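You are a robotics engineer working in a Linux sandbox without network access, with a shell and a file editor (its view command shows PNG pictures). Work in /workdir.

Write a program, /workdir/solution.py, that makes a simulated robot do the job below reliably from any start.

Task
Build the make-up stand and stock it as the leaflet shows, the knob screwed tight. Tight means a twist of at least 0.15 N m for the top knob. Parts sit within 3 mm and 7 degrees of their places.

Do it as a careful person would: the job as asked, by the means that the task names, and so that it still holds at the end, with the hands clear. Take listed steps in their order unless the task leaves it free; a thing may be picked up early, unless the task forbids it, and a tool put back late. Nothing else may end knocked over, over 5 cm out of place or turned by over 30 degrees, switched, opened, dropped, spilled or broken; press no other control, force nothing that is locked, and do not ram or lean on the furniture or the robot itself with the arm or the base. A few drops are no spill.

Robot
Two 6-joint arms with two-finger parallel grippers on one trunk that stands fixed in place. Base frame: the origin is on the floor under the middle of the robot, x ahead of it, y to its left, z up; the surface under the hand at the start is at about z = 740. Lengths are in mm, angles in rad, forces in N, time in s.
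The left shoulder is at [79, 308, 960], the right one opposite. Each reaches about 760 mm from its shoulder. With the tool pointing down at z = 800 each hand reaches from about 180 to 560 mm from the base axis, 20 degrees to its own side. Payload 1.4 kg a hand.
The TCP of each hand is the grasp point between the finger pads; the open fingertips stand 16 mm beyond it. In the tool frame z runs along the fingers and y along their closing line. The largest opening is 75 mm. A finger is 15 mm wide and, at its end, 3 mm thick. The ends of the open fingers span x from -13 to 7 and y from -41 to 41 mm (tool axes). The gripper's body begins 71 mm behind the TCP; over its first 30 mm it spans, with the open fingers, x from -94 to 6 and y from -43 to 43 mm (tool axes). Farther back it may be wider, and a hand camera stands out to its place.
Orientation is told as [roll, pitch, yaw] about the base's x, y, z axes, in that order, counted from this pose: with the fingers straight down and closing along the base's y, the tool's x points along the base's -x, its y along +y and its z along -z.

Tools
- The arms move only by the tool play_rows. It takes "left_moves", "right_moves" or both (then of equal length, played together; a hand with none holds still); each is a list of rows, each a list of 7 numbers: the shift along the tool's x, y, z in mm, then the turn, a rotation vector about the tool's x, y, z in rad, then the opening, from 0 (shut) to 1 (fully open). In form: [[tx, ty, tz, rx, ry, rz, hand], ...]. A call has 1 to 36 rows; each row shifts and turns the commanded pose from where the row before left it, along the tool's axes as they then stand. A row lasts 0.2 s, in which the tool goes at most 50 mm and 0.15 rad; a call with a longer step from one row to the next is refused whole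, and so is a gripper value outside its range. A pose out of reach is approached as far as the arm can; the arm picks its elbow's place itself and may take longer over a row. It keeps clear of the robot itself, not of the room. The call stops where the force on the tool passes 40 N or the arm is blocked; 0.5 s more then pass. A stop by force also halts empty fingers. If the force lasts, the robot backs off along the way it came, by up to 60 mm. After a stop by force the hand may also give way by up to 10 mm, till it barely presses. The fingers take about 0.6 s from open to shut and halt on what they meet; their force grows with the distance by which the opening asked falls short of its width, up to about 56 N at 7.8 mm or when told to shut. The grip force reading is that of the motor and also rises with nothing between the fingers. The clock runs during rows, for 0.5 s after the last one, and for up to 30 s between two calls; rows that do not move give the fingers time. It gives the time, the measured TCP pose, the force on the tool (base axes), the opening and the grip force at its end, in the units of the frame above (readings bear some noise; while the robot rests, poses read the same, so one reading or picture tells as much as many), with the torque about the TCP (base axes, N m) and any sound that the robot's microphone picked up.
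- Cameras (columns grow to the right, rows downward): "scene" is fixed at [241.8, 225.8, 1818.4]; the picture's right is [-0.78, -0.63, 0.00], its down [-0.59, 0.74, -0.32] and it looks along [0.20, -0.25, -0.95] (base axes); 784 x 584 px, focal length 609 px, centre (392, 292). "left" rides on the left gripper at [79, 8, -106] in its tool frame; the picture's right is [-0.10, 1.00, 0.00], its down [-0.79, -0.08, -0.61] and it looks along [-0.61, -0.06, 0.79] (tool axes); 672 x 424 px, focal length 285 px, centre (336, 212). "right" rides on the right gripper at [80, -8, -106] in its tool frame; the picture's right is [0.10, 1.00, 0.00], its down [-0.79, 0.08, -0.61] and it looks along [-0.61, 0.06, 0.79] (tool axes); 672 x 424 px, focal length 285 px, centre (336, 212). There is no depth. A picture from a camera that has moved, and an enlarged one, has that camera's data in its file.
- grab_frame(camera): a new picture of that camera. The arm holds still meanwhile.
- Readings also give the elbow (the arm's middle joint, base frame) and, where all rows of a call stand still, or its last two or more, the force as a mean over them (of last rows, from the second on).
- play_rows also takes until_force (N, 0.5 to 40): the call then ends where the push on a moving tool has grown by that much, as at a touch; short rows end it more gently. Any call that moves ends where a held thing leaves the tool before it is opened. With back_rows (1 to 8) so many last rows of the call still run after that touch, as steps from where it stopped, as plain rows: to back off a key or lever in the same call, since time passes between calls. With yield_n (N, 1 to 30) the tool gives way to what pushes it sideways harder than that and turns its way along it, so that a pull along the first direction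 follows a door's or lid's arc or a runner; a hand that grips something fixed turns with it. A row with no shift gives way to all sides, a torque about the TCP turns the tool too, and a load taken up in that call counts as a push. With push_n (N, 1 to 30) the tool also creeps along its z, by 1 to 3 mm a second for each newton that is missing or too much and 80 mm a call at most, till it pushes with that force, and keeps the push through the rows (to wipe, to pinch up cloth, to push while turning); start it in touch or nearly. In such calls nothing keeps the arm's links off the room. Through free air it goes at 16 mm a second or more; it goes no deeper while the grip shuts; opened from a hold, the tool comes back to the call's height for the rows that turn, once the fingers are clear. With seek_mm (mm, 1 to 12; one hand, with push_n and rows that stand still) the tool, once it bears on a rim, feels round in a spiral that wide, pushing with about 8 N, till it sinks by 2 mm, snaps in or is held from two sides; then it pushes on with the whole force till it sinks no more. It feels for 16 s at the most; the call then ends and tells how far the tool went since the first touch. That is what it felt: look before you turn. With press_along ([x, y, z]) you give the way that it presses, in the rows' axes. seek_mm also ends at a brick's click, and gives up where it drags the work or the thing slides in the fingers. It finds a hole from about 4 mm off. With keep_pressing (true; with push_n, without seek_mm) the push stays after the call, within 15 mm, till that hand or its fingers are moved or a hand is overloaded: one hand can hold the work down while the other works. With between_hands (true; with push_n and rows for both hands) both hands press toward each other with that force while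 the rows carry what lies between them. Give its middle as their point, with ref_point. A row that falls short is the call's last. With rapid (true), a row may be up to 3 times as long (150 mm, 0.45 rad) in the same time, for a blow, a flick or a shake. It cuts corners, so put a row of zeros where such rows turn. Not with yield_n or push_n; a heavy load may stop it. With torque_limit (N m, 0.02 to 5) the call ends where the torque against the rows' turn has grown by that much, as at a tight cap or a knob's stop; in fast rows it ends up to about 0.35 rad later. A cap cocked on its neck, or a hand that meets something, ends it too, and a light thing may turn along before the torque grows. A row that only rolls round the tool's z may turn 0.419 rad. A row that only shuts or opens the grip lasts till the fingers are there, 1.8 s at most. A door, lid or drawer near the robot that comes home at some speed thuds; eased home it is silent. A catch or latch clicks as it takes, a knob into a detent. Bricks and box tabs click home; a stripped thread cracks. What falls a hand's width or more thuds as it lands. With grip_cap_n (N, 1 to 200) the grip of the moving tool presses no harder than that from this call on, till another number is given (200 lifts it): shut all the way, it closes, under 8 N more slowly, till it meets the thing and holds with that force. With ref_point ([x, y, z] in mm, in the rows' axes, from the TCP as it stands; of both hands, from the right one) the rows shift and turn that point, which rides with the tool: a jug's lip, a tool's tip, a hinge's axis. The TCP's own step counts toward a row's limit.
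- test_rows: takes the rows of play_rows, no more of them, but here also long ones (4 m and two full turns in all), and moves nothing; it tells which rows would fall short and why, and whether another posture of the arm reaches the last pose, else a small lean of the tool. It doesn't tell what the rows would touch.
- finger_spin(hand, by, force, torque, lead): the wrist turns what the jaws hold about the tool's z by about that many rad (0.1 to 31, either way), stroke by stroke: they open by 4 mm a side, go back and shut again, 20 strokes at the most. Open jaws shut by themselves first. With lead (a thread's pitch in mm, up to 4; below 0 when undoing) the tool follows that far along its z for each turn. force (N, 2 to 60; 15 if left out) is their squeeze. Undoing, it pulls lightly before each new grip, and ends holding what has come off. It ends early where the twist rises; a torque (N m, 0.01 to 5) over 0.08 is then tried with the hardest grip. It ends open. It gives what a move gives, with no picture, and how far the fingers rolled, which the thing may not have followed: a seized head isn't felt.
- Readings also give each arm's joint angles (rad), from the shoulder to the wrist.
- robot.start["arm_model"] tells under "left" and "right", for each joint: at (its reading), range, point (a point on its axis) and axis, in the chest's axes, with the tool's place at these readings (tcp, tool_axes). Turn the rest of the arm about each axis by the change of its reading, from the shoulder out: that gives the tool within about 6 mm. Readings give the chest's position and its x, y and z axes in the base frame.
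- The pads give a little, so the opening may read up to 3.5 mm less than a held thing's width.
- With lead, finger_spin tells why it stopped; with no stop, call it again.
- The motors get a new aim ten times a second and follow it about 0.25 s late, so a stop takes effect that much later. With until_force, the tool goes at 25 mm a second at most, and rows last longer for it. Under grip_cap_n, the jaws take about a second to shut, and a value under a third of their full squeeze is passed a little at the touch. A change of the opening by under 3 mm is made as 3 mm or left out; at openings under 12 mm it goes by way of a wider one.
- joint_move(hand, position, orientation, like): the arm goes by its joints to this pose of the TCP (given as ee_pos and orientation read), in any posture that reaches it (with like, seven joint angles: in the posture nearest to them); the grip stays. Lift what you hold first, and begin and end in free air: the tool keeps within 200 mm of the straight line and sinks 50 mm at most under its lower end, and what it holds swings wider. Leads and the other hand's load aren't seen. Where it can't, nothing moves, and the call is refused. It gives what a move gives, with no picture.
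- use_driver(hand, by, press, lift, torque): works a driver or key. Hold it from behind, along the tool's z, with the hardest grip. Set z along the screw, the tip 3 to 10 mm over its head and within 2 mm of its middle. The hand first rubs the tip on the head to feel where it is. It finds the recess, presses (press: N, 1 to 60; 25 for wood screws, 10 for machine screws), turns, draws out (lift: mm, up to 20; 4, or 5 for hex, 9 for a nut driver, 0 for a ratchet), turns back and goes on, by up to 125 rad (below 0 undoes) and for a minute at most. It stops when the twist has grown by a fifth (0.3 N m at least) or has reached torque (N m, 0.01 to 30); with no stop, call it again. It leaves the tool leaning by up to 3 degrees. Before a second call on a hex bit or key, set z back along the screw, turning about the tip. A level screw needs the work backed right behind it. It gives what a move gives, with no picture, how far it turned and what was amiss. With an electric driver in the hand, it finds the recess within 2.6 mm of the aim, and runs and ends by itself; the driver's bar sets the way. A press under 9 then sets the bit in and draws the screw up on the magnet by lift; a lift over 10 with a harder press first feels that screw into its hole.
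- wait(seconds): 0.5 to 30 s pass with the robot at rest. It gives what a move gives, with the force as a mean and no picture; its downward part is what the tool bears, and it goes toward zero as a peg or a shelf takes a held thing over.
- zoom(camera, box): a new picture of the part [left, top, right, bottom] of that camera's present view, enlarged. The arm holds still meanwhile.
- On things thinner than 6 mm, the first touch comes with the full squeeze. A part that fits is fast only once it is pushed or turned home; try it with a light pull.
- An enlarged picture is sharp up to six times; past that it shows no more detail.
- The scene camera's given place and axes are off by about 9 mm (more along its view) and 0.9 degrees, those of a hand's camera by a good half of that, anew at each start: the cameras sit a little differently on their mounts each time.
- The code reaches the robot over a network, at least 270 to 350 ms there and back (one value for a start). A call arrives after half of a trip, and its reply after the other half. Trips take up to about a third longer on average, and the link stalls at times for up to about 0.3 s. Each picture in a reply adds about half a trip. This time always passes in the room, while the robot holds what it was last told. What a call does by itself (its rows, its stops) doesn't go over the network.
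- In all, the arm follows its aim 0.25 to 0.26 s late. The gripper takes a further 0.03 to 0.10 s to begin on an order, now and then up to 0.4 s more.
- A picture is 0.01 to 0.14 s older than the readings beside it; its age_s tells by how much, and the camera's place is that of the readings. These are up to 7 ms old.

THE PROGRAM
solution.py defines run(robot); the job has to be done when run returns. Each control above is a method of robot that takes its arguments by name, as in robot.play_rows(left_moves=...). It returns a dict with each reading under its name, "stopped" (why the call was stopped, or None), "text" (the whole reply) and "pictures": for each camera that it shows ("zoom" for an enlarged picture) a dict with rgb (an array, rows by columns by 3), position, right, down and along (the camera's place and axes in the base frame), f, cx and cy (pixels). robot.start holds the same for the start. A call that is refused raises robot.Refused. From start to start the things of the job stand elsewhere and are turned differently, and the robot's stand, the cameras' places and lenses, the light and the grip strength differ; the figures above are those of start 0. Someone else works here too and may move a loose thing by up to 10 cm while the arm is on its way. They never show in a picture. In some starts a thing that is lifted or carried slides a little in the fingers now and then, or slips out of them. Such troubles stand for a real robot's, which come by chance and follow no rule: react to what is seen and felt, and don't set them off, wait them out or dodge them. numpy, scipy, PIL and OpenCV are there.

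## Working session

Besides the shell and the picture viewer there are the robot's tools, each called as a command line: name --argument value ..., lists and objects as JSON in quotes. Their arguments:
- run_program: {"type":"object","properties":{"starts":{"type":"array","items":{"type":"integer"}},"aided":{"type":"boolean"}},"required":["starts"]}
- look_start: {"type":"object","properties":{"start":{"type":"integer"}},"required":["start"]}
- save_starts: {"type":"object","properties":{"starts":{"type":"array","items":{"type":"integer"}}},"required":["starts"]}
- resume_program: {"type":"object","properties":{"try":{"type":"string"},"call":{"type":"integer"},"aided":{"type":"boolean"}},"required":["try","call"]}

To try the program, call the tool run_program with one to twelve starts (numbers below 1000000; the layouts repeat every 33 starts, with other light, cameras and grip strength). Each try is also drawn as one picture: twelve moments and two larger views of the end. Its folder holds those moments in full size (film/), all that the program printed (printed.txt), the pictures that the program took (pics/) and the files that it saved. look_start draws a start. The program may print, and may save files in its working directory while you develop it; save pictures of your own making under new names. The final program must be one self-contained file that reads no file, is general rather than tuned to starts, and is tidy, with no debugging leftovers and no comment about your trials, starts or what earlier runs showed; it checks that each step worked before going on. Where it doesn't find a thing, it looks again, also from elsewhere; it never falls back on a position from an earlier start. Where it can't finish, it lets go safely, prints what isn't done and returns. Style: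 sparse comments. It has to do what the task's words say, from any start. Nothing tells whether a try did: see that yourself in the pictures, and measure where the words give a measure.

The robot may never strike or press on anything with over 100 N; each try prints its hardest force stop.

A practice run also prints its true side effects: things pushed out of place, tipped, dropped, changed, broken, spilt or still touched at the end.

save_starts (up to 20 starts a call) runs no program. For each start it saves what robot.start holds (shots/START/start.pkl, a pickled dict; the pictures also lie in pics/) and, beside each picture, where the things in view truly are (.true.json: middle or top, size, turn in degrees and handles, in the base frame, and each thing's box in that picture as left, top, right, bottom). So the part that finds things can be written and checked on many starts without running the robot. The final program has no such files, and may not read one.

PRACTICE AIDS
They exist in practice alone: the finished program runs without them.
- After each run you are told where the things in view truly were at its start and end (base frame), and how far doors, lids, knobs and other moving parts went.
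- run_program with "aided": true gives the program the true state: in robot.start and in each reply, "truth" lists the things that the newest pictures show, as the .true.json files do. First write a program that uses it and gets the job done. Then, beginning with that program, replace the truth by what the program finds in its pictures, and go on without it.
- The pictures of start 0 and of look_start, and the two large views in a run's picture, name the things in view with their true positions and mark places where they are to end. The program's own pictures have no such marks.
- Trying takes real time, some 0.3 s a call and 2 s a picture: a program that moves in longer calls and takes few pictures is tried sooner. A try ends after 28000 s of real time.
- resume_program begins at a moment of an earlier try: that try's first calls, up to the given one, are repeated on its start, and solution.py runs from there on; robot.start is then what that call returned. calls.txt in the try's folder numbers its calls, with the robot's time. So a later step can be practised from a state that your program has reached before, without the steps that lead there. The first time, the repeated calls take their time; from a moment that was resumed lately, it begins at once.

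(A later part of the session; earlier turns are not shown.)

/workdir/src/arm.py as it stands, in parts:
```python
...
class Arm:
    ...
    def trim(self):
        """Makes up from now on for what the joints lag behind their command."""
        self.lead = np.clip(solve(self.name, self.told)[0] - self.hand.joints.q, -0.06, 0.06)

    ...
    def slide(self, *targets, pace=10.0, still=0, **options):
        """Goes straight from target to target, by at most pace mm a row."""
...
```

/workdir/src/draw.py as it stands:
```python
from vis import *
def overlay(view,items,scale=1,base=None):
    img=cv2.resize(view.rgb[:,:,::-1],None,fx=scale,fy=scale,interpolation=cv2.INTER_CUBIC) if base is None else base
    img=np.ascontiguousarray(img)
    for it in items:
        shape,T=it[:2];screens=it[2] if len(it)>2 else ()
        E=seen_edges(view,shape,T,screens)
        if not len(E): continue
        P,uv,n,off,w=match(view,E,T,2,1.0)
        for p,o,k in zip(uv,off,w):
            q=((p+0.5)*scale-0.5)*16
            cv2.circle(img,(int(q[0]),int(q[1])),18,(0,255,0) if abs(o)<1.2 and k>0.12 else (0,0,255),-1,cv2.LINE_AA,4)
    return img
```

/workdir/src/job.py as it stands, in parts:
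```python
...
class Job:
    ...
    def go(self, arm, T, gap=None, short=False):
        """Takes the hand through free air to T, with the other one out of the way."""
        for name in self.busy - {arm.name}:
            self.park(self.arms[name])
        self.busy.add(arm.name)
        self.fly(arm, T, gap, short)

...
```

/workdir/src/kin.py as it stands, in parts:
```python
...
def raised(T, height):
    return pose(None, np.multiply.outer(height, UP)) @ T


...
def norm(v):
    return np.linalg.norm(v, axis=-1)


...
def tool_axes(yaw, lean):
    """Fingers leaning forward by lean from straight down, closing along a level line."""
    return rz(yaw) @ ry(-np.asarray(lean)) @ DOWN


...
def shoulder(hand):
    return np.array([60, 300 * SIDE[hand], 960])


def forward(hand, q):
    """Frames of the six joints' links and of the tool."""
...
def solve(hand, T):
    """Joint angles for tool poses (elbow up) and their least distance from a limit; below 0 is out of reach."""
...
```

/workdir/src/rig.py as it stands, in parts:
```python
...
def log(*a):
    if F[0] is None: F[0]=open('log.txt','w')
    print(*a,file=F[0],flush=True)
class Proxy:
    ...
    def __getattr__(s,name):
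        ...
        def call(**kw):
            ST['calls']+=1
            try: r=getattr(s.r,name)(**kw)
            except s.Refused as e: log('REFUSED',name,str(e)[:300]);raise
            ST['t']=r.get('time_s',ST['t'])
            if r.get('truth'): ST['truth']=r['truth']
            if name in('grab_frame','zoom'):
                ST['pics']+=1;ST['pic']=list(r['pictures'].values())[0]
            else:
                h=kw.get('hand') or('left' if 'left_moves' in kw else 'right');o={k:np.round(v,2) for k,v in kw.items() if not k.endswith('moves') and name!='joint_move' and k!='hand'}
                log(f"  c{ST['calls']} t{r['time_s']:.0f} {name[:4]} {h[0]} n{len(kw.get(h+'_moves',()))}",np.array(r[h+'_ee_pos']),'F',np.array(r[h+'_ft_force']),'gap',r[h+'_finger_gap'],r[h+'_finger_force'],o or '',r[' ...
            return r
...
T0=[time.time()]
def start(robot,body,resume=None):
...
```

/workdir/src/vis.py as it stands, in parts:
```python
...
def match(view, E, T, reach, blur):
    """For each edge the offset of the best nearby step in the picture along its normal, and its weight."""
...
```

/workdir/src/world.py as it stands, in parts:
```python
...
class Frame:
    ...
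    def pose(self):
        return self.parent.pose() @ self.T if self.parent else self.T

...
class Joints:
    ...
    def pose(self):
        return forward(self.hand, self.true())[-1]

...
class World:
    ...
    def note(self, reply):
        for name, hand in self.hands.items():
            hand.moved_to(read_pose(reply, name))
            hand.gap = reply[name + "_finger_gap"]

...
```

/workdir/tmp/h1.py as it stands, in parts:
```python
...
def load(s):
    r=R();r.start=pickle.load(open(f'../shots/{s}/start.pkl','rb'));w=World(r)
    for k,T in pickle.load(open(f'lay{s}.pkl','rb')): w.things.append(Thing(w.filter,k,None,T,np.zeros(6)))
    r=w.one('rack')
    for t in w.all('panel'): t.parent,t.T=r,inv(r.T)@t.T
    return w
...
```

```bash
cd /workdir/runs/011_start0; sed -n '/CHECKPOINT/,$p' log.txt | cut -c1-170 | head -95
```

```text
CHECKPOINT 20 real 96
## c20 t56 MOVE large tier [550.7 188.6] left lean 25 score 35 to [494.7  -9.3 752.1]
  c21 t60 play l n7 [457.3 173.6 802.7] F [ 6.  -1.2 -1.3] gap 15.5 0.0   left joints allow a turn about the tool's z of: [1.396, -2.793]
  p12 left f285 lar:0.93/526/s2/d2.2 sma:0.78/189/s0/d0.9 bas:0.60/80/s0/d0.4 kno:1.00/52/s0/d0.7 jar:0.93/95/s1/d0.7 jar:0.83/95/s1/d0.7 var:0.77/78/s0/d0.2 var:0.86/43/
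## c22 t60 seen True [-0.7  0.5  0.3]
  c23 t63 play l n4 [466.1 164.4 788.9] F [-0.3  0.3  1.6] gap 15.5 0.1   left joints allow a turn about the tool's z of: [1.396, -2.793]
  p13 left f479 lar:0.92/476/s6/d2.5
  c25 t65 play l n6 [470.9 152.3 759.1] F [-5.1  0.6  1.4] gap 15.5 0.1   left joints allow a turn about the tool's z of: [1.396, -2.793]
## c25 t65 at grasp [-0.  -1.1 -0.2] [ 0.5 -0.4  1.1]
  c26 t67 play l n1 [472.1 150.7 758.9] F [-7.3  2.7  1.7] gap 2.9 55.8   left joints allow a turn about the tool's z of: [1.396, -2.793]
## c26 t67 gap 2.9 of 4
  c27 t68 play l n5 [470.9 150.9 781.9] F [-0.4 -0.4 -5.4] gap 2.9 56.1   left joints allow a turn about the tool's z of: [1.396, -2.793]
  c28 t72 play l n11 [407.4 -23.9 905.6] F [-6.1  6.5 -3.7] gap 2.9 56.0   left joints allow a turn about the tool's z of: [1.571, -2.618]
  p14 left f285 lar*:0.87/416/s2/d3.0 sma:1.00/17/s1/d2.2 kno:1.00/22/s2/d3.6 jar:0.80/94/s0/d0.6 var:0.91/70/s1/d0.8 lip:0.88/94/s0/d0.5 lip:0.84/94/s0/d0.3
## c29 t72 look True False [ -7.7  -0.6 130.3] [ 0.6  1.9 -2. ]
  c30 t75 play l n7 [416.1 -27.3 898. ] F [-0.8  0.1  0.8] gap 2.9 56.4   left joints allow a turn about the tool's z of: [1.571, -2.443]
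  c31 t77 play l n5 [415.4 -27.1 896.9] F [ 0.8 -0.7  2. ] gap 2.9 56.7   left joints allow a turn about the tool's z of: [1.571, -2.443]
  p15 left f465 lar*:0.85/419/s1/d0.2
## c32 t77 look True False [  0.3  -0.8 124.2] [-0.1  0.1 -0. ]
  c33 t79 play l n5 [414.6 -25.5 893.6] F [ 3.4 -2.6  1.1] gap 2.9 56.0   left joints allow a turn about the tool's z of: [1.571, -2.443]
  p16 left f465 lar*:0.84/419/s1/d0.1 bas:0.93/15/s0/d0.9
## c34 t79 look True False [ -0.5   0.8 120.8] [0.  0.3 0. ]
  c35 t82 play l n4 [414.9 -26.1 886. ] F [-0.5  0.8  1.6] gap 2.9 55.8   left joints allow a turn about the tool's z of: [1.571, -2.443]
  p17 left f465 lar*:0.83/419/s0/d0.1
## c36 t82 look True False [ -0.3   0.  113.3] [-0.2  0.1 -0. ]
  c37 t84 play l n5 [414.6 -25.8 882.1] F [0.  0.5 0.2] gap 2.9 56.4   left joints allow a turn about the tool's z of: [1.571, -2.443]
  p18 left f465 lar*:0.85/419/s0/d0.0
## c38 t84 look True False [ -0.3   0.6 110.3] [ 0.1 -0.2  0. ]
  c39 t86 play l n5 [414.6 -26.9 882.2] F [-0.2  0.3  0.8] gap 2.9 56.5   left joints allow a turn about the tool's z of: [1.571, -2.443]
  p19 left f465 lar*:0.83/419/s0/d0.0 bas:0.93/15/s1/d1.4
## c40 t86 look True False [ -0.5  -0.3 110.2] [ 0.1 -0.2  0.2]
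  c41 t89 play l n4 [414.6 -26.2 871. ] F [-0.8  0.4  1.4] gap 2.9 56.2   left joints allow a turn about the tool's z of: [1.571, -2.443]
  p20 left f465 lar*:0.83/419/s0/d0.0 bas:0.90/30/s1/d0.8
## c42 t89 look True False [-0.4  0.4 98.9] [ 0.1 -0.1  0.2]
  c43 t91 play l n5 [414.9 -25.9 841.5] F [0.5 0.1 1.1] gap 2.9 56.0   left joints allow a turn about the tool's z of: [1.571, -2.443]
  p21 left f465 lar*:0.85/371/s0/d0.1 bas:0.88/41/s0/d0.8
## c44 t91 look True False [-0.4  0.4 68.7] [ 0.2 -0.   0.3]
  c45 t94 play l n5 [415.8 -26.  810.2] F [-1.5  0.2  1.9] gap 2.9 56.4   left joints allow a turn about the tool's z of: [1.571, -2.443]
  p22 left f465 lar*:0.84/365/s0/d0.1 bas:1.00/35/s2/d2.2
## c46 t94 look True False [ 0.2  1.1 37.3] [0.2 0.5 0.4]
  c47 t97 play l n6 [415.2 -26.  780. ] F [-0.7  0.5  0.9] gap 2.9 55.7   left joints allow a turn about the tool's z of: [1.571, -2.443]
  p23 left f465 lar*:0.84/365/s0/d0.1 bas:0.96/27/s0/d0.4
## c48 t97 look True False [-0.2  0.4  7.6] [-0.2 -0.2  0.1]
  c49 t100 play l n4 [415.2 -25.9 773.9] F [-1.4  1.3  7.5] gap 2.9 56.5   left joints allow a turn about the tool's z of: [1.571, -2.443]
  c50 t102 play l n1 [414.6 -26.2 774.7] F [-0.6  0.5  0.4] gap 9.4 0.0   left joints allow a turn about the tool's z of: [1.571, -2.443]
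  c51 t104 play l n6 [413.4 -10.6 818.6] F [ 5.1 -5.2 -2.5] gap 9.4 0.1   left joints allow a turn about the tool's z of: [1.571, -2.618]
  p24 left f285 lar:0.94/453/s1/d1.5 bas:0.98/93/s3/d1.8
## c52 t104 put [-0.2  0.5  1.7] [-0.2  0.1  0.4]
CHECKPOINT 52 real 183
## c52 t104 MOVE panel [501.6 372.6] left lean 28 score 30 to [544.   -8.8 757.7]
  c53 t111 play l n24 [484.2 357.7 857.8] F [ 1.2 -0.8  2.7] gap 19.4 0.0   left joints allow a turn about the tool's z of: [3.491, -0.524]
  p25 left f285 rac:0.98/283/s4/d2.8 pan:1.00/41/s0/d0.2 pan:0.98/49/s0/d0.1 pan:1.00/49/s0/d0.1 pan:0.91/64/s0/d0.4 jar:0.85/27/s1/d0.6
## c54 t111 seen True [-0.1 -0.3  0. ]
  c55 t113 play l n5 [489.1 369.3 834.5] F [-6.8 -0.5 -0.3] gap 19.4 0.1   left joints allow a turn about the tool's z of: [3.491, -0.698]
  p26 left f453 pan:1.00/64/s0/d0.9
  c57 t116 play l n5 [490.8 382.4 809. ] F [-0.8 -0.7  3.7] gap 19.4 0.0   left joints allow a turn about the tool's z of: [3.491, -0.698]
## c57 t116 at grasp [ 0.2 -1.1 -0. ] [-0.  -0.2 -0.5]
  c58 t117 play l n1 [490.7 382.9 808.9] F [ 1.3 -1.2  4.5] gap 4.0 55.7   left joints allow a turn about the tool's z of: [3.491, -0.698]
## c58 t117 gap 4.0 of 5
  c59 t119 play l n5 [493.8 384.  833. ] F [ 3.2  0.4 -2.5] gap 4.0 55.7   left joints allow a turn about the tool's z of: [3.491, -0.698]
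  c60 t123 play l n16 [548.7  28.7 855.4] F [-11.2   7.4  -0.8] gap 4.0 55.6   left joints allow a turn about the tool's z of: [2.618, -1.396]
  p27 left f285 lar:0.95/146/s1/d1.6 sma:1.00/120/s0/d0.3 bas:0.75/65/s0/d0.2 pan*:1.00/31/s0/d0.2 lip:0.91/96/s1/d0.6
## c61 t123 look True True [ 6.6 22.3 37. ] [ 0.  -0.5  4.9]
  c62 t126 play l n3 [547.1   6.8 853.9] F [-0.5  0.   1.6] gap 4.0 55.7   left joints allow a turn about the tool's z of: [0.175, -1.396]
  c63 t128 play l n5 [538.3   8.7 837.7] F [-10.3   7.   -0.5] gap 4.0 56.0   left joints allow a turn about the tool's z of: [2.618, -1.396]
  c64 t130 play l n6 [541.5   6.3 840.7] F [ 1.9 -1.1  2.2] gap 4.0 56.2   left joints allow a turn about the tool's z of: [2.618, -1.396]
  p28 left f429 lar:0.95/239/s3/d2.5
## c65 t130 look False True [-0.8  1.6 21.9] [ 0.   0.2 -0. ]
  c66 t132 play l n5 [541.2   5.  836.8] F [ 4.1 -2.9  0.5] gap 4.0 55.8   left joints allow a turn about the tool's z of: [2.618, -1.396]
  p29 left f429 lar:0.96/246/s2/d1.6
## c67 t132 look False True [-1.3  0.  17.5] [ 0.   0.2 -0.2]
  c68 t134 play l n6 [543.3   3.3 842.4] F [ 0.9 -0.7  2.1] gap 4.0 56.1   left joints allow a turn about the tool's z of: [1.222, -1.396]
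  c69 t136 play l n5 [541.1   6.2 837.1] F [ 5.3 -3.2  0.7] gap 4.0 55.7   left joints allow a turn about the tool's z of: [2.618, -1.396]
  p30 left f429 lar:0.97/253/s1/d0.5
## c70 t136 look False True [-2.3  0.7 17.7] [ 0.2  0.4 -0.2]
  c71 t138 play l n4 [540.3   6.8 833.6] F [ 5.  -2.7 11.4] gap 4.0 56.3   left joints allow a turn about the tool's z of: [2.618, -1.396]
  p31 left f429 lar:0.96/267/s6/d1.7
## c72 t138 look False True [-2.4  0.9 15.6] [ 0.1  0.2 -0.2]
## c72 t138 blocked
  c73 t141 play l n6 [544.2   5.1 834. ] F [ 0.8 -1.   2.7] gap 4.0 55.8   left joints allow a turn about the tool's z of: [2.618, -1.396]
  c74 t143 play l n6 [540.7   6.  836. ] F [10.3 -7.6  1. ] gap 4.0 56.3   left joints allow a turn about the tool's z of: [2.618, -1.396]
  c75 t145 play l n6 [543.9   4.8 842.6] F [ 2.5 -2.3  1.9] gap 4.0 56.6   left joints allow a turn about the tool's z of: [1.222, -1.396]
  c76 t147 play l n5 [541.2   6.1 838.3] F [ 3.9 -1.8  1.7] gap 4.0 55.7   left joints allow a turn about the tool's z of: [2.618, -1.396]
  p32 left f429 lar:0.97/246/s2/d0.9
## c77 t147 look False True [-2.1  1.1 19.3] [0.2 0.3 0. ]
  c78 t150 play l n6 [543.9   6.1 840.5] F [ 2.  -1.1  2. ] gap 4.0 55.7   left joints allow a turn about the tool's z of: [2.618, -1.396]
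  p33 left f429 lar:0.97/237/s1/d1.0
## c79 t150 look False True [ 0.7 -0.7 21.7] [-0.1 -0.2 -0. ]
  c80 t152 play l n4 [543.8   6.2 829.6] F [-1.5  1.   3. ] gap 4.0 55.9   left joints allow a turn about the tool's z of: [2.618, -1.396]
  p34 left f429 lar:0.96/260/s0/d0.7
## c81 t152 look False True [ 0.5 -0.5 11.1] [-0.1 -0.2 -0. ]
  c82 t154 play l n4 [543.6   6.1 819.3] F [-3.3  1.9  0.6] gap 4.0 55.9   left joints allow a turn about the tool's z of: [2.618, -1.396]
  c83 t156 play l n1 [543.5   5.8 819.8] F [-1.4  0.9  0.3] gap 12.2 0.1   left joints allow a turn about the tool's z of: [2.618, -1.396]
  c84 t158 play l n6 [525.    3.9 860.5] F [ 9.9 -7.2 -0.4] gap 12.2 0.0   left joints allow a turn about the tool's z of: [2.618, -1.396]
  p35 left f285 lar:0.96/265/s3/d2.1 bas:0.99/80/s0/d0.3
```

View /workdir/runs/011_start0/film.png

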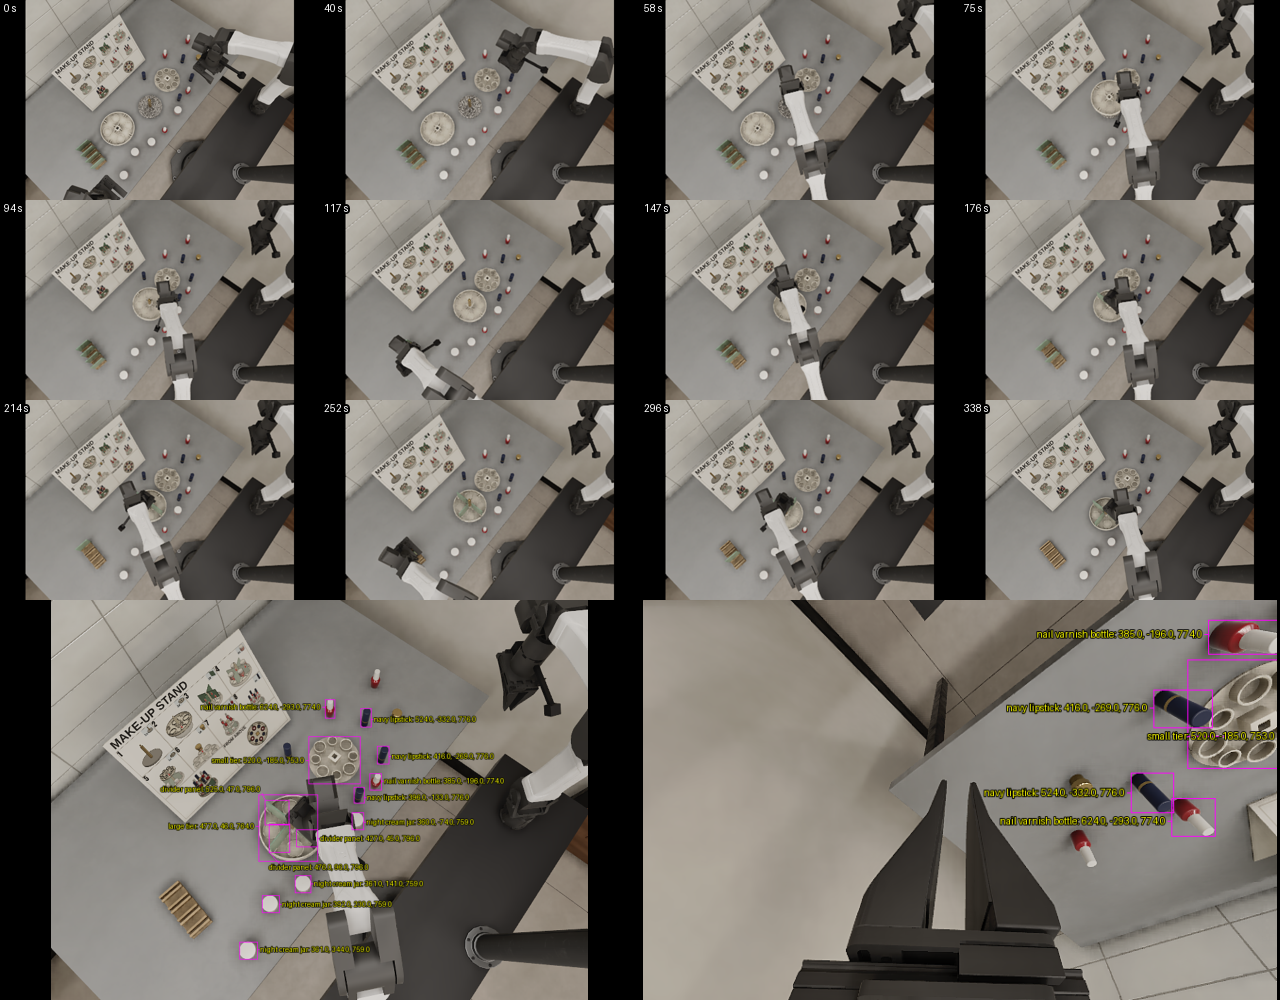

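```bash
cd /workdir; sed -i "s/l.startswith(('time_s',/l.startswith(('left joints allow','right joints allow','time_s',/" src/rig.py; cat > tmp/lg.sh <<'E'
#!/bin/bash
# lg.sh run from to
sed -E 's/ +(left|right) joints allow.*//; s/ +/ /g; s/\[ /[/g' /workdir/runs/$1/log.txt | awk -v a=$2 -v b=$3 '{if(match($0,/^ ?c[0-9]+ /)){n=substr($1,2)+0} if(n>=a&&n<=b)print}' | cut -c1-${W:-170}
E
chmod +x tmp/lg.sh; tmp/lg.sh 011_start6 20 88; echo; tmp/lg.sh 011_start0 85 190 | grep -E '##'
```

```text
 c21 t67 play l n7 [430.7 229. 812.7] F [-5.9 0.3 2.2] gap 16.2 0.1
 p12 left f285 lar:0.95/533/s0/d0.8 sma:0.97/394/s0/d0.6 bas:0.79/207/s0/d0.5 jar:0.83/23/s1/d0.8 var:0.81/16/s1/d0.6 lip:0.90/62/s0/d0.5 lip:0.82/65/s0/d0.2
## c22 t67 seen True [0.3 -0.4 -0.1]
 c23 t70 play l n4 [437.7 227.9 793.7] F [-5.9 1.3 1.4] gap 16.2 0.0
 p13 left f460 lar:0.94/501/s0/d0.5
 c25 t72 play l n5 [444.9 225.6 764. ] F [-5. 0.5 3. ] gap 16.2 0.0
## c25 t72 at grasp [0. 0.2 -0. ] [0.1 -0.1 0.1]
 c26 t73 play l n1 [445.8 225.4 764. ] F [0.9 -0.4 4.1] gap 3.6 59.5
## c26 t73 gap 3.6 of 4
 c27 t75 play l n5 [446.3 223.9 788.6] F [2.5 -1.1 -5.2] gap 3.6 60.7
 c28 t78 play l n11 [398.7 14.7 912. ] F [-4.9 3.8 -3.2] gap 3.6 59.9
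 p14 left f285 lar*:0.90/460/s5/d4.1 sma:0.99/397/s2/d2.4 var:0.84/81/s0/d0.4 var:0.82/73/s1/d0.6 lip:0.88/96/s1/d1.2 lip:0.88/96/s0/d0.7 lip:0.89/46/s1/d0.7
## c29 t78 look True False [-1. -3.1 133.4] [-0.1 1. -3.2]
 c30 t82 play l n7 [404.3 14.2 903.7] F [-0.8 -0.6 0.9] gap 3.6 59.4
 p15 left f439 lar*:0.93/462/s0/d0.2
## c31 t82 look True False [0.7 -1.1 125.2] [-0.2 -0.1 -0.2]
 c32 t84 play l n5 [404.6 14.9 901.8] F [-0.1 0.1 0.3] gap 3.6 60.2
 p16 left f439 lar*:0.93/462/s0/d0.1
## c33 t84 look True False [0.2 0.2 124. ] [0.1 -0.1 0.2]
 c34 t86 play l n4 [404.3 15.2 889.4] F [-0.9 0.5 1.2] gap 3.6 59.9
 p17 left f439 lar*:0.91/462/s0/d0.0
## c35 t86 look True False [0.1 0.4 111.8] [0.1 -0. 0.2]
 c36 t89 play l n5 [404. 14.8 887.7] F [-0.3 0.3 1.3] gap 3.6 60.1
 p18 left f439 lar*:0.92/462/s0/d0.0
## c37 t89 look True False [-0.3 -0. 109.7] [0.1 -0. 0.2]
 c38 t91 play l n4 [404. 15.3 875.7] F [-0.2 0.9 1.1] gap 3.6 60.0
 p19 left f439 lar*:0.91/461/s0/d0.3 bas:0.78/27/s0/d0.4
## c39 t91 look True False [-0.6 0.7 98.5] [0.2 -0.2 0.2]
 c40 t93 play l n5 [403.8 15. 845.8] F [-1.4 0.3 1. ] gap 3.6 59.9
 p20 left f438 lar*:0.92/425/s0/d0.1 bas:0.89/47/s0/d0.4
## c41 t93 look True False [-0.6 0.4 67.7] [0.2 0. 0.2]
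 c42 t96 play l n5 [404.3 15. 816.4] F [0. 0. 1.2] gap 3.6 60.0
 p21 left f439 lar*:0.89/415/s0/d0.1 bas:1.00/31/s1/d0.9
## c43 t96 look True False [-0.5 0.4 38.6] [0.1 0.2 0.3]
 c44 t98 play l n5 [403.6 14.7 785.8] F [-0.1 0.1 1.4] gap 3.6 60.2
 p22 left f439 lar*:0.89/414/s0/d0.1 bas:1.00/37/s1/d0.9
## c45 t98 look True False [-0.6 -0. 7.9] [-0.2 -0.2 0.2]
 c46 t101 play l n4 [403.6 14.7 778.8] F [-0.5 -0.9 6. ] gap 3.6 60.0
 c47 t102 play l n1 [404.4 15.1 777.8] F [-6.3 4.9 5.8] gap 9.4 0.1
 c48 t104 play l n6 [397.1 19.5 823. ] F [5.9 -3.1 -1.8] gap 9.4 0.2
 p23 left f285 lar:0.91/486/s3/d3.2 bas:0.98/94/s3/d1.9
## c49 t104 put [-2.9 -1.1 2. ] [-0.2 -0. -2. ]
CHECKPOINT 49 real 192
## c49 t104 MOVE large tier [433.4 103.6] left lean 15 score 37 to [436.3 104.6 752. ]
 c50 t107 play l n2 [392.2 17.3 826.7] F [-2. 2.1 -1.2] gap 16.4 0.0
 p24 left f285 lar:0.93/489/s1/d1.1 sma:0.99/307/s8/d3.7 bas:0.97/94/s2/d0.5 jar:0.79/48/s0/d0.4 var:0.81/88/s2/d0.8 var:0.81/36/s1/d0.7 lip:0.88/96/s3/d1.6 lip:0.86/76/s
## c51 t107 seen True [-0.1 2.6 0.7]
 c52 t109 play l n4 [392.9 17.7 811.7] F [-2.6 1.6 2.8] gap 16.4 0.0
 p25 left f461 lar:0.92/477/s1/d0.8
 c54 t112 play l n6 [401.8 12.9 780.3] F [-5.2 4.4 1.2] gap 16.4 0.0
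## c54 t112 at grasp [1. -0.7 -0.8] [0. 0.4 -0. ]
 c55 t113 play l n1 [401.9 13.4 780.2] F [-3.4 2.2 2.3] gap 3.5 59.8
## c55 t113 gap 3.5 of 4
 c56 t115 play l n5 [400.6 13.4 802.9] F [-2. 1.8 -4.1] gap 3.4 60.4
 c57 t119 play l n15 [402.6 12.3 912.5] F [-7.1 5.5 -3.7] gap 3.4 60.1
 p26 left f285 lar*:0.92/459/s2/d1.9 sma:0.99/427/s1/d1.9 var:0.81/64/s0/d0.3 var:0.82/49/s0/d0.3 lip:0.89/96/s0/d0.9 lip:0.88/96/s0/d0.5 lip:0.86/37/s0/d0.3
## c58 t119 look True False [-4.6 -2.5 132.4] [-0.4 1.2 -2.2]
 c59 t122 play l n6 [411.1 12.2 904.3] F [-0.7 0.1 1.2] gap 3.4 60.0
 c60 t124 play l n5 [410.2 13.8 902.7] F [0.3 -0.1 0.8] gap 3.4 60.0
 p27 left f441 lar*:0.93/459/s0/d0.2 bas:0.80/15/s1/d0.9
## c61 t124 look True False [0.8 1.1 124. ] [0.2 -0.2 0.2]
 c62 t126 play l n5 [409.5 13.5 902.9] F [-0.1 -0.7 0.8] gap 3.4 59.8
 p28 left f441 lar*:0.93/459/s0/d0.1 bas:0.80/15/s0/d0.3
## c63 t126 look True False [-0.1 0.6 124.2] [0.2 0.1 0.1]
 c64 t128 play l n4 [408.5 13.7 891.1] F [0.5 -0.2 1.5] gap 3.4 60.4
 p29 left f440 lar*:0.92/459/s0/d0.1
## c65 t128 look True False [-1.3 0.9 112.4] [0.3 0.4 0.1]
 c66 t131 play l n5 [408.6 12. 887.7] F [-0.3 -0.3 1.2] gap 3.4 60.2
 p30 left f441 lar*:0.92/459/s0/d0.1
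## c67 t131 look True False [-1.4 -0.2 108.6] [-0. 0.3 0.3]
 c68 t133 play l n6 [409.4 12.2 889.8] F [0.3 0.2 0.5] gap 3.4 59.8
 p31 left f441 lar*:0.92/459/s0/d0.1
## c69 t133 look True False [-0.8 -0.5 109.9] [-0.2 0.3 0.5]
 c70 t136 play l n5 [408.5 12.9 886.9] F [2.5 -2.8 0. ] gap 3.4 60.1
 p32 left f441 lar*:0.93/459/s0/d0.1
## c71 t136 look True False [-1. 0.3 108.2] [0. 0.3 -0.1]
 c72 t138 play l n6 [408.9 13.8 887.9] F [3.2 -4. -0.5] gap 3.4 60.4
 p33 left f441 lar*:0.92/459/s0/d0.1
## c73 t138 look True False [-0.5 0.7 109. ] [-0. 0.3 -0.1]
 c74 t140 play l n4 [408. 14.1 879.9] F [0.9 -2.3 4.5] gap 3.4 60.1
 p34 left f441 lar*:0.92/456/s12/d2.7
## c75 t140 look True False [-1.9 1.8 103.2] [1.4 0.1 0.4]
## c75 t140 blocked
 c76 t143 play l n7 [409.1 13. 885.5] F [2.2 -3.7 0.1] gap 3.4 60.1
 p35 left f437 lar*:0.88/459/s44/d2.0
## c77 t143 look False False [-0.9 0.6 107.8] [0.7 -0.3 0.4]
 c78 t146 play l n6 [408.7 13. 887. ] F [5. -5.6 -0.7] gap 3.4 60.2
 p36 left f437 lar*:0.76/459/s35/d2.1
## c79 t146 look False False [-0.9 0.1 108.1] [-0.1 0.1 -0. ]
 c80 t149 play l n6 [408.8 12.9 890.6] F [2.9 -4.7 0.7] gap 3.4 60.1
 p37 left f437 lar*:0.62/459/s23/d2.0
## c81 t149 look True False [-0.4 -0.6 110. ] [-0.5 0.5 -0.2]
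 c82 t151 play l n4 [407.2 13.9 881.5] F [0.5 -2.7 3.9] gap 3.4 59.8
 p38 left f438 lar*:0.91/456/s2/d1.3
## c83 t151 look True False [-2.5 0.6 102.1] [-0. 0.6 0.1]
 c84 t153 play l n6 [408.1 13.3 857.5] F [-3.6 -3.5 17.2] gap 4.9 60.3
 p39 left f438 lar*:0.21/417/s16/d4.2 bas:0.55/40/s7/d3.3
## c85 t153 look False False [0.2 -0.3 80. ] [0.6 -0.4 -1. ]
 c86 t156 play l n5 [405.1 11. 840.7] F [-10.1 -1.8 35.9] gap 7.0 60.6
 p40 left f438 lar*:0.17/400/s20/d5.1 bas:0.10/51/s6/d5.1
## c87 t156 look False False [-1.7 -5.5 58.7] [-1.1 0.7 -2. ]
 c88 t158 play l n6 [405. 6.5 848.3] F [-4.9 1.6 18.5] gap 7.2 60.0 stopped in row 3 (left hand): the force on the tool passed its limit at 45 N (the readings are from af
Traceback (most recent call last):
 File "/workdir/src/rig.py", line 72, in start
 try: body(j)
 ~~~~^^^
 File "solution.py", line 5, in body
 for k in ORDER[:2]: j.fill(k)
 ~~~~~~^^^
 File "/workdir/src/job.py", line 260, in fill
 (self.shift_stand if move.thing.kind == "base" else self.put)(move)
 ~~~~~~~~~~~~~~~~~~~~~~~~~~~~~~~~~~~~~~~~~~~~~~~~~~~~~~~~~~~~~^^^^^^
 File "/workdir/src/job.py", line 216, in put
 fitting.lower()
 ~~~~~~~~~~~~~^^
 File "/workdir/src/job.py", line 67, in lower
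 self.arm.slide(self.aim(max(before - 30, 6)), pace=6)
 ~~~~~~~~~~~~~~^^^^^^^^^^^^^^^^^^^^^^^^^^^^^^^^^^^^^^^
 File "/workdir/src/arm.py", line 64, in slide
 return self.play(offset(poses[:-1], poses[1:]), **options)
 ~~~~~~~~~^^^^^^^^^^^^^^^^^^^^^^^^^^^^^^^^^^^^^^^^^^
 File "/workdir/src/arm.py", line 52, in play
 raise Trouble(reply["stopped"])
arm.Trouble: stopped in row 3 (left hand): the force on the tool passed its limit at 45 N (the readings are from after the stop); the commanded pose is now the measured o

left [-0.6 -0.3 -0.3 2.2 0.2 -3.9 0.5 0.6 0.3] [0.3 0. -0.3]
right [0.6 -0.8 0.1 -0.4 -1.1 -1.9 0.6 0.3 0.1] [1. 0.4 -0.2]

## c87 t163 seen True [0.1 -1.3 -0. ]
## c90 t168 at grasp [-0.9 -0.5 2. ] [-0.7 -0.1 -0.5]
## c91 t169 gap 4.0 of 5
## c94 t176 look True True [-6.7 8.2 46.6] [0.5 -0.4 1. ]
## c97 t180 look True True [0.3 -1.2 22.7] [-0.1 -0.2 0.5]
## c100 t184 look True True [0.6 0.1 20.6] [-0. 0.1 -0.1]
## c102 t187 look True True [0.1 0.1 10. ] [-0. 0.2 -0.1]
## c106 t192 put [0.3 0.4 1.1] [-0. 0.2 0.1]
## c106 t192 MOVE panel [540.6 366.9] left lean 28 score 34 to [494.4 38.6 757.9]
## c108 t198 seen True [-0. -0.2 0. ]
## c111 t203 at grasp [-0.3 -1.8 0.7] [-0.1 -0. -1.1]
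## c112 t205 at grasp [-0.4 0.4 0.9] [-0.1 -0.1 -0.3]
## c113 t206 gap 4.0 of 5
## c116 t214 look True True [-11. -12.8 55.2] [0.2 -0. 1.6]
## c119 t219 look True True [-1.6 -1.1 22.2] [-0.1 0.4 -0.1]
## c121 t221 look True True [-1.1 0.1 19.9] [0.2 0.2 -0.1]
## c123 t223 look True True [0.4 0.4 20.8] [0.1 -0.1 -0.1]
## c125 t226 look True True [0.3 0.3 9.7] [0.1 -0. -0.1]
## c129 t231 put [0.8 -0.3 0.3] [-0.1 -0.1 -0.8]
## c129 t231 MOVE panel [615.9 355.6] left lean 33 score 37 to [540.8 367. 748. ]
## c131 t236 seen True [-0.1 0.1 0.2]
## c134 t241 at grasp [0.6 -0.4 0.2] [-0.2 0.1 -0.1]
## c135 t243 gap 68.0 of 69
## c138 t247 look True True [-0.4 5. 24.6] [1.7 0.2 0.7]
## c144 t257 look True True [-1.6 2.3 15.8] [0.5 0.2 -0.2]
## c146 t260 look True True [-1.3 -1.2 6.2] [-0.3 0.1 -0.3]
## c150 t266 put [-0.1 -0.4 -0.6] [0.3 -0.1 0. ]
## c150 t266 MOVE base [496.1 -9.2] left lean 42 score 30 to [485. 30. 740.]
## c152 t270 seen True [0.5 -0.4 -0.4]
## c155 t275 at grasp [-2. 2.8 2.1] [-0.7 -0.2 -0.7]
## c156 t277 at grasp [0.2 -0.9 0.9] [-0.2 -0.1 -0.1]
## c157 t278 gap 11.5 of 12
## c165 t299 MOVE panel [541.5 366.8] left lean 28 score 35 to [435.6 38. 757.9]
## c167 t307 seen True [-0.3 -0.2 0. ]
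## c170 t312 at grasp [0.3 -0.9 0.1] [-0.4 0. -0.2]
## c171 t313 gap 4.0 of 5
## c174 t320 look True True [-9.9 11. 42.7] [0.8 -0.7 0.7]
## c177 t324 look True True [-0.1 2.3 21.2] [0.3 -0.1 0.2]
## c179 t327 look True True [-0.2 1.5 20.2] [0.2 0.1 0.1]
## c181 t329 look True True [0.6 -0.4 21.5] [-0.1 0.1 0. ]
## c183 t331 look True True [-0. 0. 10.4] [-0.1 0.2 0. ]
## c187 t338 put [-0.6 -0.4 -0.5] [-0. 0.3 -0.2]
```

```bash
cd /workdir; head -c 1500 runs/011_start0/calls.txt; echo; sed -n 60,66p runs/011_start0/calls.txt | cut -c1-300; ls runs/011_start0; cat > tmp/i1.py <<'E'
import sys;sys.path.insert(0,'/workdir/src')
from rig import *
import re
run=sys.argv[1];L=open(f'/workdir/runs/{run}/log.txt').read().split('\n');last=None
for l in L:
    m=re.match(r'\s+c(\d+) t\d+ play . n\d+ \[([^\]]*)\]',l)
    if m: last=(int(m[1]),np.array(m[2].split(),float))
    m=re.match(r'\s+p(\d+) (left|right)',l)
    if m and 25<=int(m[1])<=48:
        w=pickle.load(open(f'/workdir/runs/{run}/snap/{int(m[1]):03d}.pkl','rb'))[0];h=w.hands[m[2]]
        print(last[0],m[1],h.read[:3,3]-last[1],'margin %.3f'%solve(m[2],h.read)[1],np.degrees(h.joints.q))
E
python tmp/i1.py 011_start0
```

```text
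1 1.4 s joint_move
2 3.9 s play_rows
3 5.0 s joint_move
4 7.6 s play_rows
5 7.9 s grab_frame
6 10.2 s zoom
7 10.8 s zoom
8 11.3 s zoom
9 11.9 s zoom
10 39.8 s play_rows
11 40.2 s grab_frame
12 43.9 s play_rows
13 44.2 s grab_frame
14 45.1 s zoom
15 49.4 s play_rows
16 52.4 s play_rows
17 52.8 s grab_frame
18 56.4 s play_rows
19 56.7 s grab_frame
20 57.5 s zoom
21 60.4 s play_rows
22 60.7 s grab_frame
23 62.8 s play_rows
24 63.1 s zoom
25 65.4 s play_rows
26 66.7 s play_rows
27 68.5 s play_rows
28 72.0 s play_rows
29 72.3 s grab_frame
30 74.9 s play_rows
31 76.8 s play_rows
32 77.2 s zoom
33 79.3 s play_rows
34 79.6 s zoom
35 81.5 s play_rows
36 81.9 s zoom
37 84.0 s play_rows
38 84.4 s zoom
39 86.5 s play_rows
40 86.9 s zoom
41 88.8 s play_rows
42 89.2 s zoom
43 91.4 s play_rows
44 91.8 s zoom
45 94.0 s play_rows
46 94.4 s zoom
47 97.1 s play_rows
48 97.5 s zoom
49 99.5 s play_rows
50 101.5 s play_rows
51 103.6 s play_rows
52 103.9 s grab_frame
53 110.9 s play_rows
54 111.2 s grab_frame
55 113.4 s play_rows
56 113.7 s zoom
57 115.7 s play_rows
58 117.0 s play_rows
59 118.8 s play_rows
60 123.2 s play_rows
61 123.5 s grab_frame
62 125.6 s play_rows
63 127.5 s play_rows
64 129.5 s play_rows
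65 129.9 s zoom
66 131.9 s play_rows
67 132.2 s zoom
68 134.4 s play_rows
69 136.3 s play_rows
70 136.6 s zoom
71 138.5 s play_rows
72 138.8 s zoom
73 141.2 s play_rows
74 143.2 s play_rows
75 145.3 s play_rows
76 147.1 s play_rows
77 147.4 s zoom
78 149.7 s play_rows
79 149.9 s zoom
80 151.
60 123.2 s play_rows
61 123.5 s grab_frame
62 125.6 s play_rows
63 127.5 s play_rows
64 129.5 s play_rows
65 129.9 s zoom
66 131.9 s play_rows
calls.txt
ck
film
film.png
lay.pkl
log.txt
ov
pics
printed.txt
snap
solution.py
53 25 [-0.3 -0.3 -0.3] margin 0.457 [ -2.5  37.9  81.9  57.7 117.6  77.9]
55 26 [-0.1 -0.4  0.6] margin 0.525 [ -3.8  40.6  82.6  53.8 118.1  77.9]
60 27 [-0.8 -0.3  0.4] margin 0.104 [ 31.7  63.5  36.8  59.3 107.2  34.3]
64 28 [-0.6 -0.4  0.3] margin 0.091 [ 33.8  65.9  35.3  58.  105.6  31.5]
66 29 [-0.4 -0.7  0. ] margin 0.092 [ 33.9  66.3  35.5  57.5 105.6  31.5]
69 30 [-0.5 -0.5  0.1] margin 0.090 [ 33.8  66.4  35.2  57.9 105.7  31.5]
71 31 [-0.5 -0.6  0.3] margin 0.109 [ 33.8  65.7  37.3  56.4 105.7  31.5]
76 32 [-0.5  0.1  0.3] margin 0.089 [ 33.8  66.3  35.   58.1 105.9  31.8]
78 33 [-0.3 -0.5  0.3] margin 0.082 [ 33.7  66.5  34.2  58.1 105.9  31.8]
80 34 [-0.8 -0.4  0.4] margin 0.111 [ 33.7  66.1  37.6  55.3 105.9  31.8]
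84 35 [-1.4  0.1 -0.1] margin 0.213 [ 35.   57.7  46.8  53.8 106.3  32.8]
86 36 [-0.5 -1.   0.2] margin 0.133 [ -0.9  60.7  40.9  76.3 117.7  79.7]
88 37 [-0.6 -0.3  0.3] margin 0.160 [ -2.1  62.1  42.4  73.4 117.8  79.6]
93 38 [-0.4 -0.7  0.3] margin 0.700 [ 40.5  39.5  78.4  43.8 109.2  39.1]
96 39 [-0.4 -0.4  0.2] margin 0.760 [ 40.3  43.2  77.5  40.4 108.1  38.1]
99 40 [-0.4 -0.4  0.3] margin 0.767 [ 40.2  43.4  77.8  40.  107.7  37.3]
101 41 [-0.6 -0.3  0.3] margin 0.797 [ 40.4  44.2  78.7  38.3 107.7  37.4]
105 42 [-1.9  0.9 -0. ] margin 0.764 [ 42.5  38.   82.6  40.2 108.   38.3]
107 43 [ 0.2 -0.3  0.3] margin 0.322 [ -1.8  47.9  64.4  65.5 117.6  78.8]
109 44 [-0.5 -0.4  0.3] margin 0.377 [ -2.9  50.2  65.3  62.3 118.   78.9]
115 45 [-0.4 -0.2 -0.4] margin 0.464 [ 25.9  44.5  67.1  57.4  66.1 -59.2]
118 46 [-0.2  0.3  0. ] margin 0.460 [ 26.3  51.3  62.5  56.4  65.9 -60.8]
120 47 [-0.5 -0.   0.2] margin 0.474 [ 26.2  51.2  63.3  55.3  65.8 -60.8]
122 48 [-0.6 -0.2 -0.2] margin 0.468 [ 26.1  51.3  62.9  55.4  65.5 -60.7]
```

```bash
cd /workdir/runs/011_start0/ov; cat ../../../tmp/mont.py; rm -f ../../../tmp/a.png; python ../../../tmp/mont.py ../../../tmp/a.png 3 0.8 014.jpg 017.jpg 020.jpg 024.jpg 026.jpg 028.jpg 034.jpg 035.jpg 039.jpg
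```

```text
import sys,cv2,numpy as np
def montage(files,out,cols=2,scale=1.0):
    ims=[cv2.imread(f) if isinstance(f,str) else f for f in files]
    ims=[cv2.resize(i,None,fx=scale,fy=scale,interpolation=cv2.INTER_AREA) if scale!=1 else i for i in ims]
    h=max(i.shape[0] for i in ims);w=max(i.shape[1] for i in ims)
    rows=(len(ims)+cols-1)//cols
    M=np.zeros((rows*h,cols*w,3),np.uint8)
    for k,i in enumerate(ims):
        M[k//cols*h:k//cols*h+i.shape[0],k%cols*w:k%cols*w+i.shape[1]]=i
    cv2.imwrite(out,M)
if __name__=='__main__':
    montage(sys.argv[4:],sys.argv[1],int(sys.argv[2]),float(sys.argv[3]))
```

View /workdir/tmp/a.png

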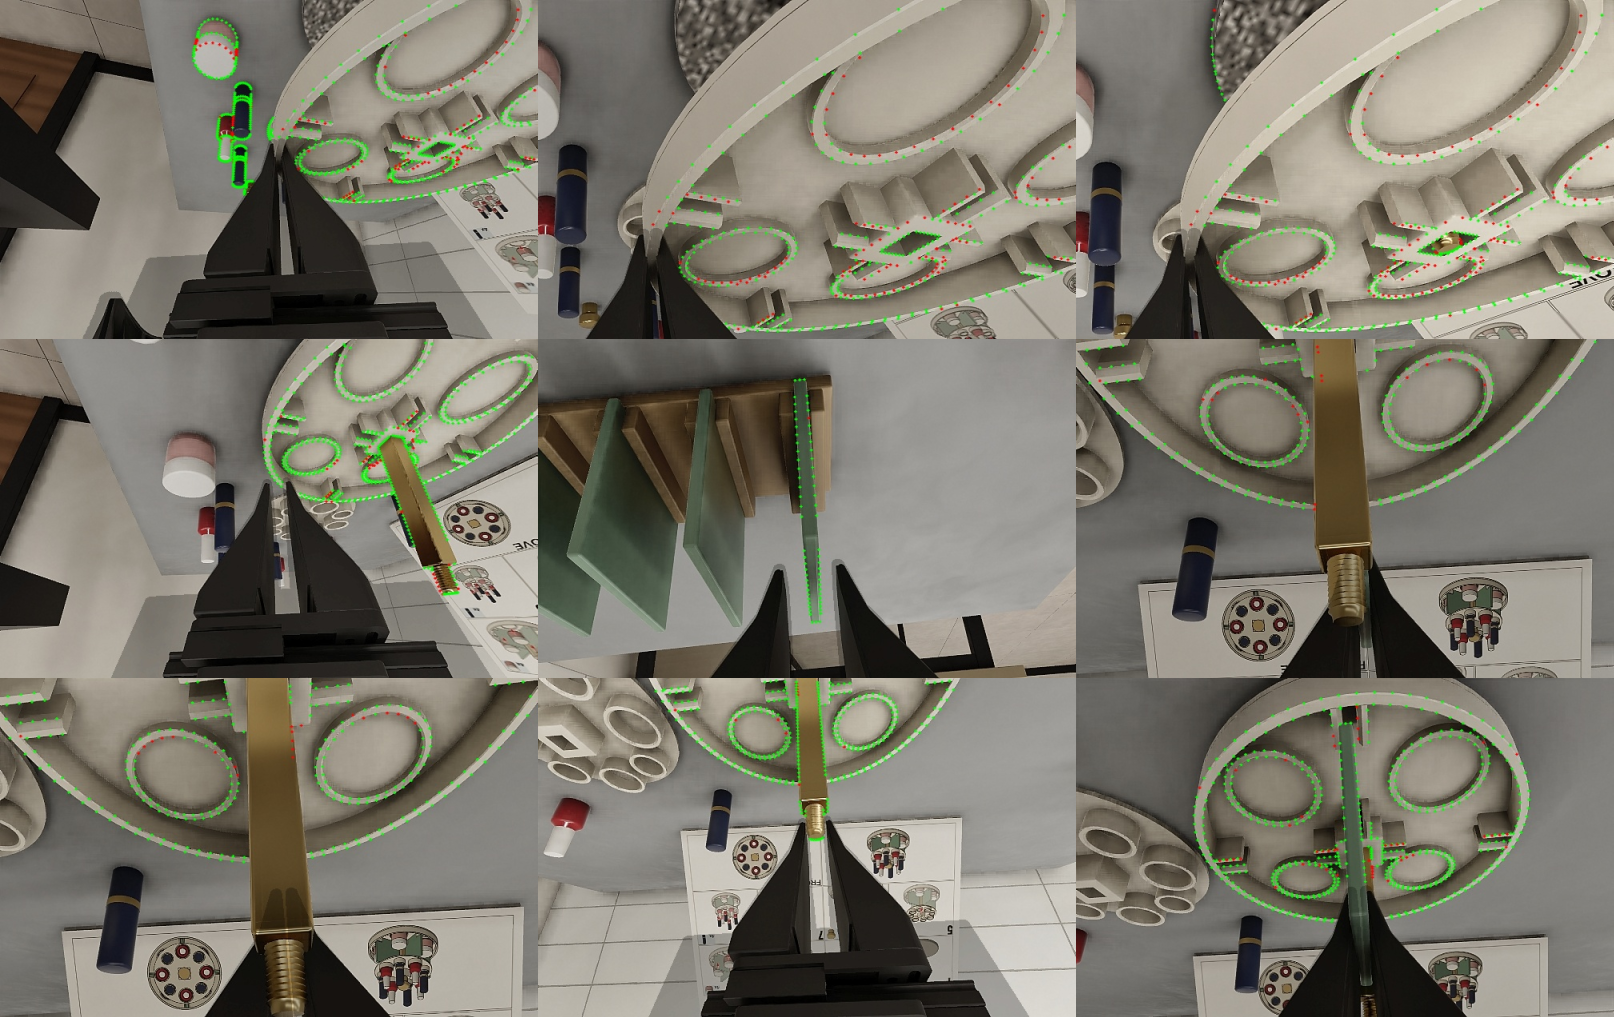

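```bash
cd /workdir
cat > solution.py <<'E'
import sys;sys.path.insert(0,'/workdir/src')
from rig import *
def body(j):
    rng=np.random.default_rng(1);D=[]
    for name,r,az,yaw,lean in(('left',560,-30,-30,28),('left',480,-35,15,28),('right',500,25,25,46),('right',450,30,30,0)):
        arm=j.arms[name];T0=pose(tool_axes(yaw*DEG,lean*DEG),shoulder(name)+rz(az*DEG)@(r,0,-60))
        j.go(arm,raised(T0,10),30);log(name,r,lean,'margin',round(solve(name,T0)[1],2),'dq/10mm',np.degrees(solve(name,raised(T0,10))[0]-solve(name,T0)[0]))
        for scheme in 'abcd':
            E=[]
            for k in range(8):
                T=pose(None,rng.uniform(-2,2,3))@T0;arm.trim()
                if scheme=='a': arm.slide(raised(T,9),T,pace=5,still=1)
                elif scheme=='b': arm.slide(raised(T,12),raised(T,12),raised(T,12),T,pace=6.5,still=2)
                else:
                    q=solve(name,T)[0];d=solve(name,raised(T,8))[0]-q
                    m=np.array([.7,1.4,1.4,2.8,2.8,2.8])*DEG*(1 if scheme=='c' else .8)
                    d=np.where(d<-1e-4,-1,1)*np.maximum(np.abs(d),m);V=forward(name,q+d)[-1]
                    if scheme=='c': arm.slide(V,V,V,T,pace=12,still=3)
                    else: arm.slide(V,V,T,pace=30,still=2)
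                q1=arm.hand.joints.q.copy();e1=(arm.pose()-T)[:3,3]
                j.world.note(j.world.robot.wait(seconds=.5));e2=(arm.pose()-T)[:3,3]
                D.append((name,r,scheme,k,solve(name,arm.told)[0],q1,arm.hand.joints.q.copy(),e1,e2));E.append(e2)
            E=np.array(E)[1:];L=np.degrees(np.array([d[4]-d[6] for d in D[-7:]]))
            log('==',scheme,'rms',np.sqrt((E**2).mean(0)).round(2).tolist(),'lag',L.mean(0).round(2).tolist(),'sd',L.std(0).round(2).tolist(),'creep %.2f'%np.mean([norm(d[7]-d[8]) for d in D[-7:]]))
    pickle.dump(D,open('D.pkl','wb'))
def run(robot): start(robot,body)
E
```

```text
(no output)
```

run_program --starts '[0]'

```text
start 0: the program ran to its end; ended at 365 s after 199 calls; force stops 0; side effects: none; picture: runs/012_start0/film.png
truly, at the start (base frame, mm): large tier middle [543.0, 198.0, 750.0], turned 12.0 degrees; small tier middle [520.0, -185.0, 753.0], turned -90.0 degrees; divider panel middle [490.0, 382.0, 786.0], turned -97.0 degrees; night cream jar middle [361.0, 344.0, 759.0], turned -86.0 degrees; nail varnish bottle middle [347.0, 53.0, 774.0], turned 119.0 degrees; navy lipstick middle [416.0, -269.0, 776.0], turned -115.0 degrees; divider panel middle [528.0, 377.0, 786.0], turned -97.0 degrees; night cream jar middle [360.0, -74.0, 759.0], turned 33.0 degrees; nail varnish bottle middle [385.0, -196.0, 774.0], turned 22.0 degrees; navy lipstick middle [524.0, -332.0, 776.0], turned -1.0 degrees; divider panel middle [565.0, 372.0, 786.0], turned -97.0 degrees; night cream jar middle [361.0, 141.0, 759.0], turned -1.0 degrees; nail varnish bottle middle [624.0, -293.0, 774.0], turned 109.0 degrees; navy lipstick middle [396.0, -133.0, 776.0], turned -31.0 degrees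; divider panel middle [603.0, 367.0, 786.0], turned -97.0 degrees; night cream jar middle [392.0, 230.0, 759.0], turned 29.0 degrees
truly, at the end (base frame, mm): large tier middle [543.0, 198.0, 750.0], turned 12.0 degrees; small tier middle [520.0, -185.0, 753.0], turned -90.0 degrees; divider panel middle [490.0, 382.0, 786.0], turned -97.0 degrees; night cream jar middle [361.0, 344.0, 759.0], turned -86.0 degrees; nail varnish bottle middle [347.0, 53.0, 774.0], turned 119.0 degrees; navy lipstick middle [416.0, -269.0, 776.0], turned -115.0 degrees; divider panel middle [528.0, 377.0, 786.0], turned -97.0 degrees; night cream jar middle [360.0, -74.0, 759.0], turned 33.0 degrees; nail varnish bottle middle [385.0, -196.0, 774.0], turned 22.0 degrees; navy lipstick middle [524.0, -332.0, 776.0], turned -1.0 degrees; divider panel middle [565.0, 372.0, 786.0], turned -97.0 degrees; night cream jar middle [361.0, 141.0, 759.0], turned -1.0 degrees; nail varnish bottle middle [624.0, -293.0, 774.0], turned 109.0 degrees; navy lipstick middle [396.0, -133.0, 776.0], turned -31.0 degrees; divider panel middle [603.0, 367.0, 786.0], turned -97.0 degrees; night cream jar middle [392.0, 230.0, 759.0], turned 29.0 degrees
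es(solve(name,raised(T0,10))[0]-solve(name,T0)[0]))
    ~~~~^^^^^^^^^^^^^^^^^^^^^^
  File "/workdir/src/job.py", line 109, in go
    self.fly(arm, T, gap, short)
    ~~~~~~~~^^^^^^^^^^^^^^^^^^^^
  File "/workdir/src/job.py", line 120, in fly
    raise Trouble("no free way")
arm.Trouble: no free way

missing ['leaflet', 'large tier', 'rack', 'small tier', 'base', 'lipstick', 'varnish', 'jar', 'knob'] seated 0 real 328 199 0
```

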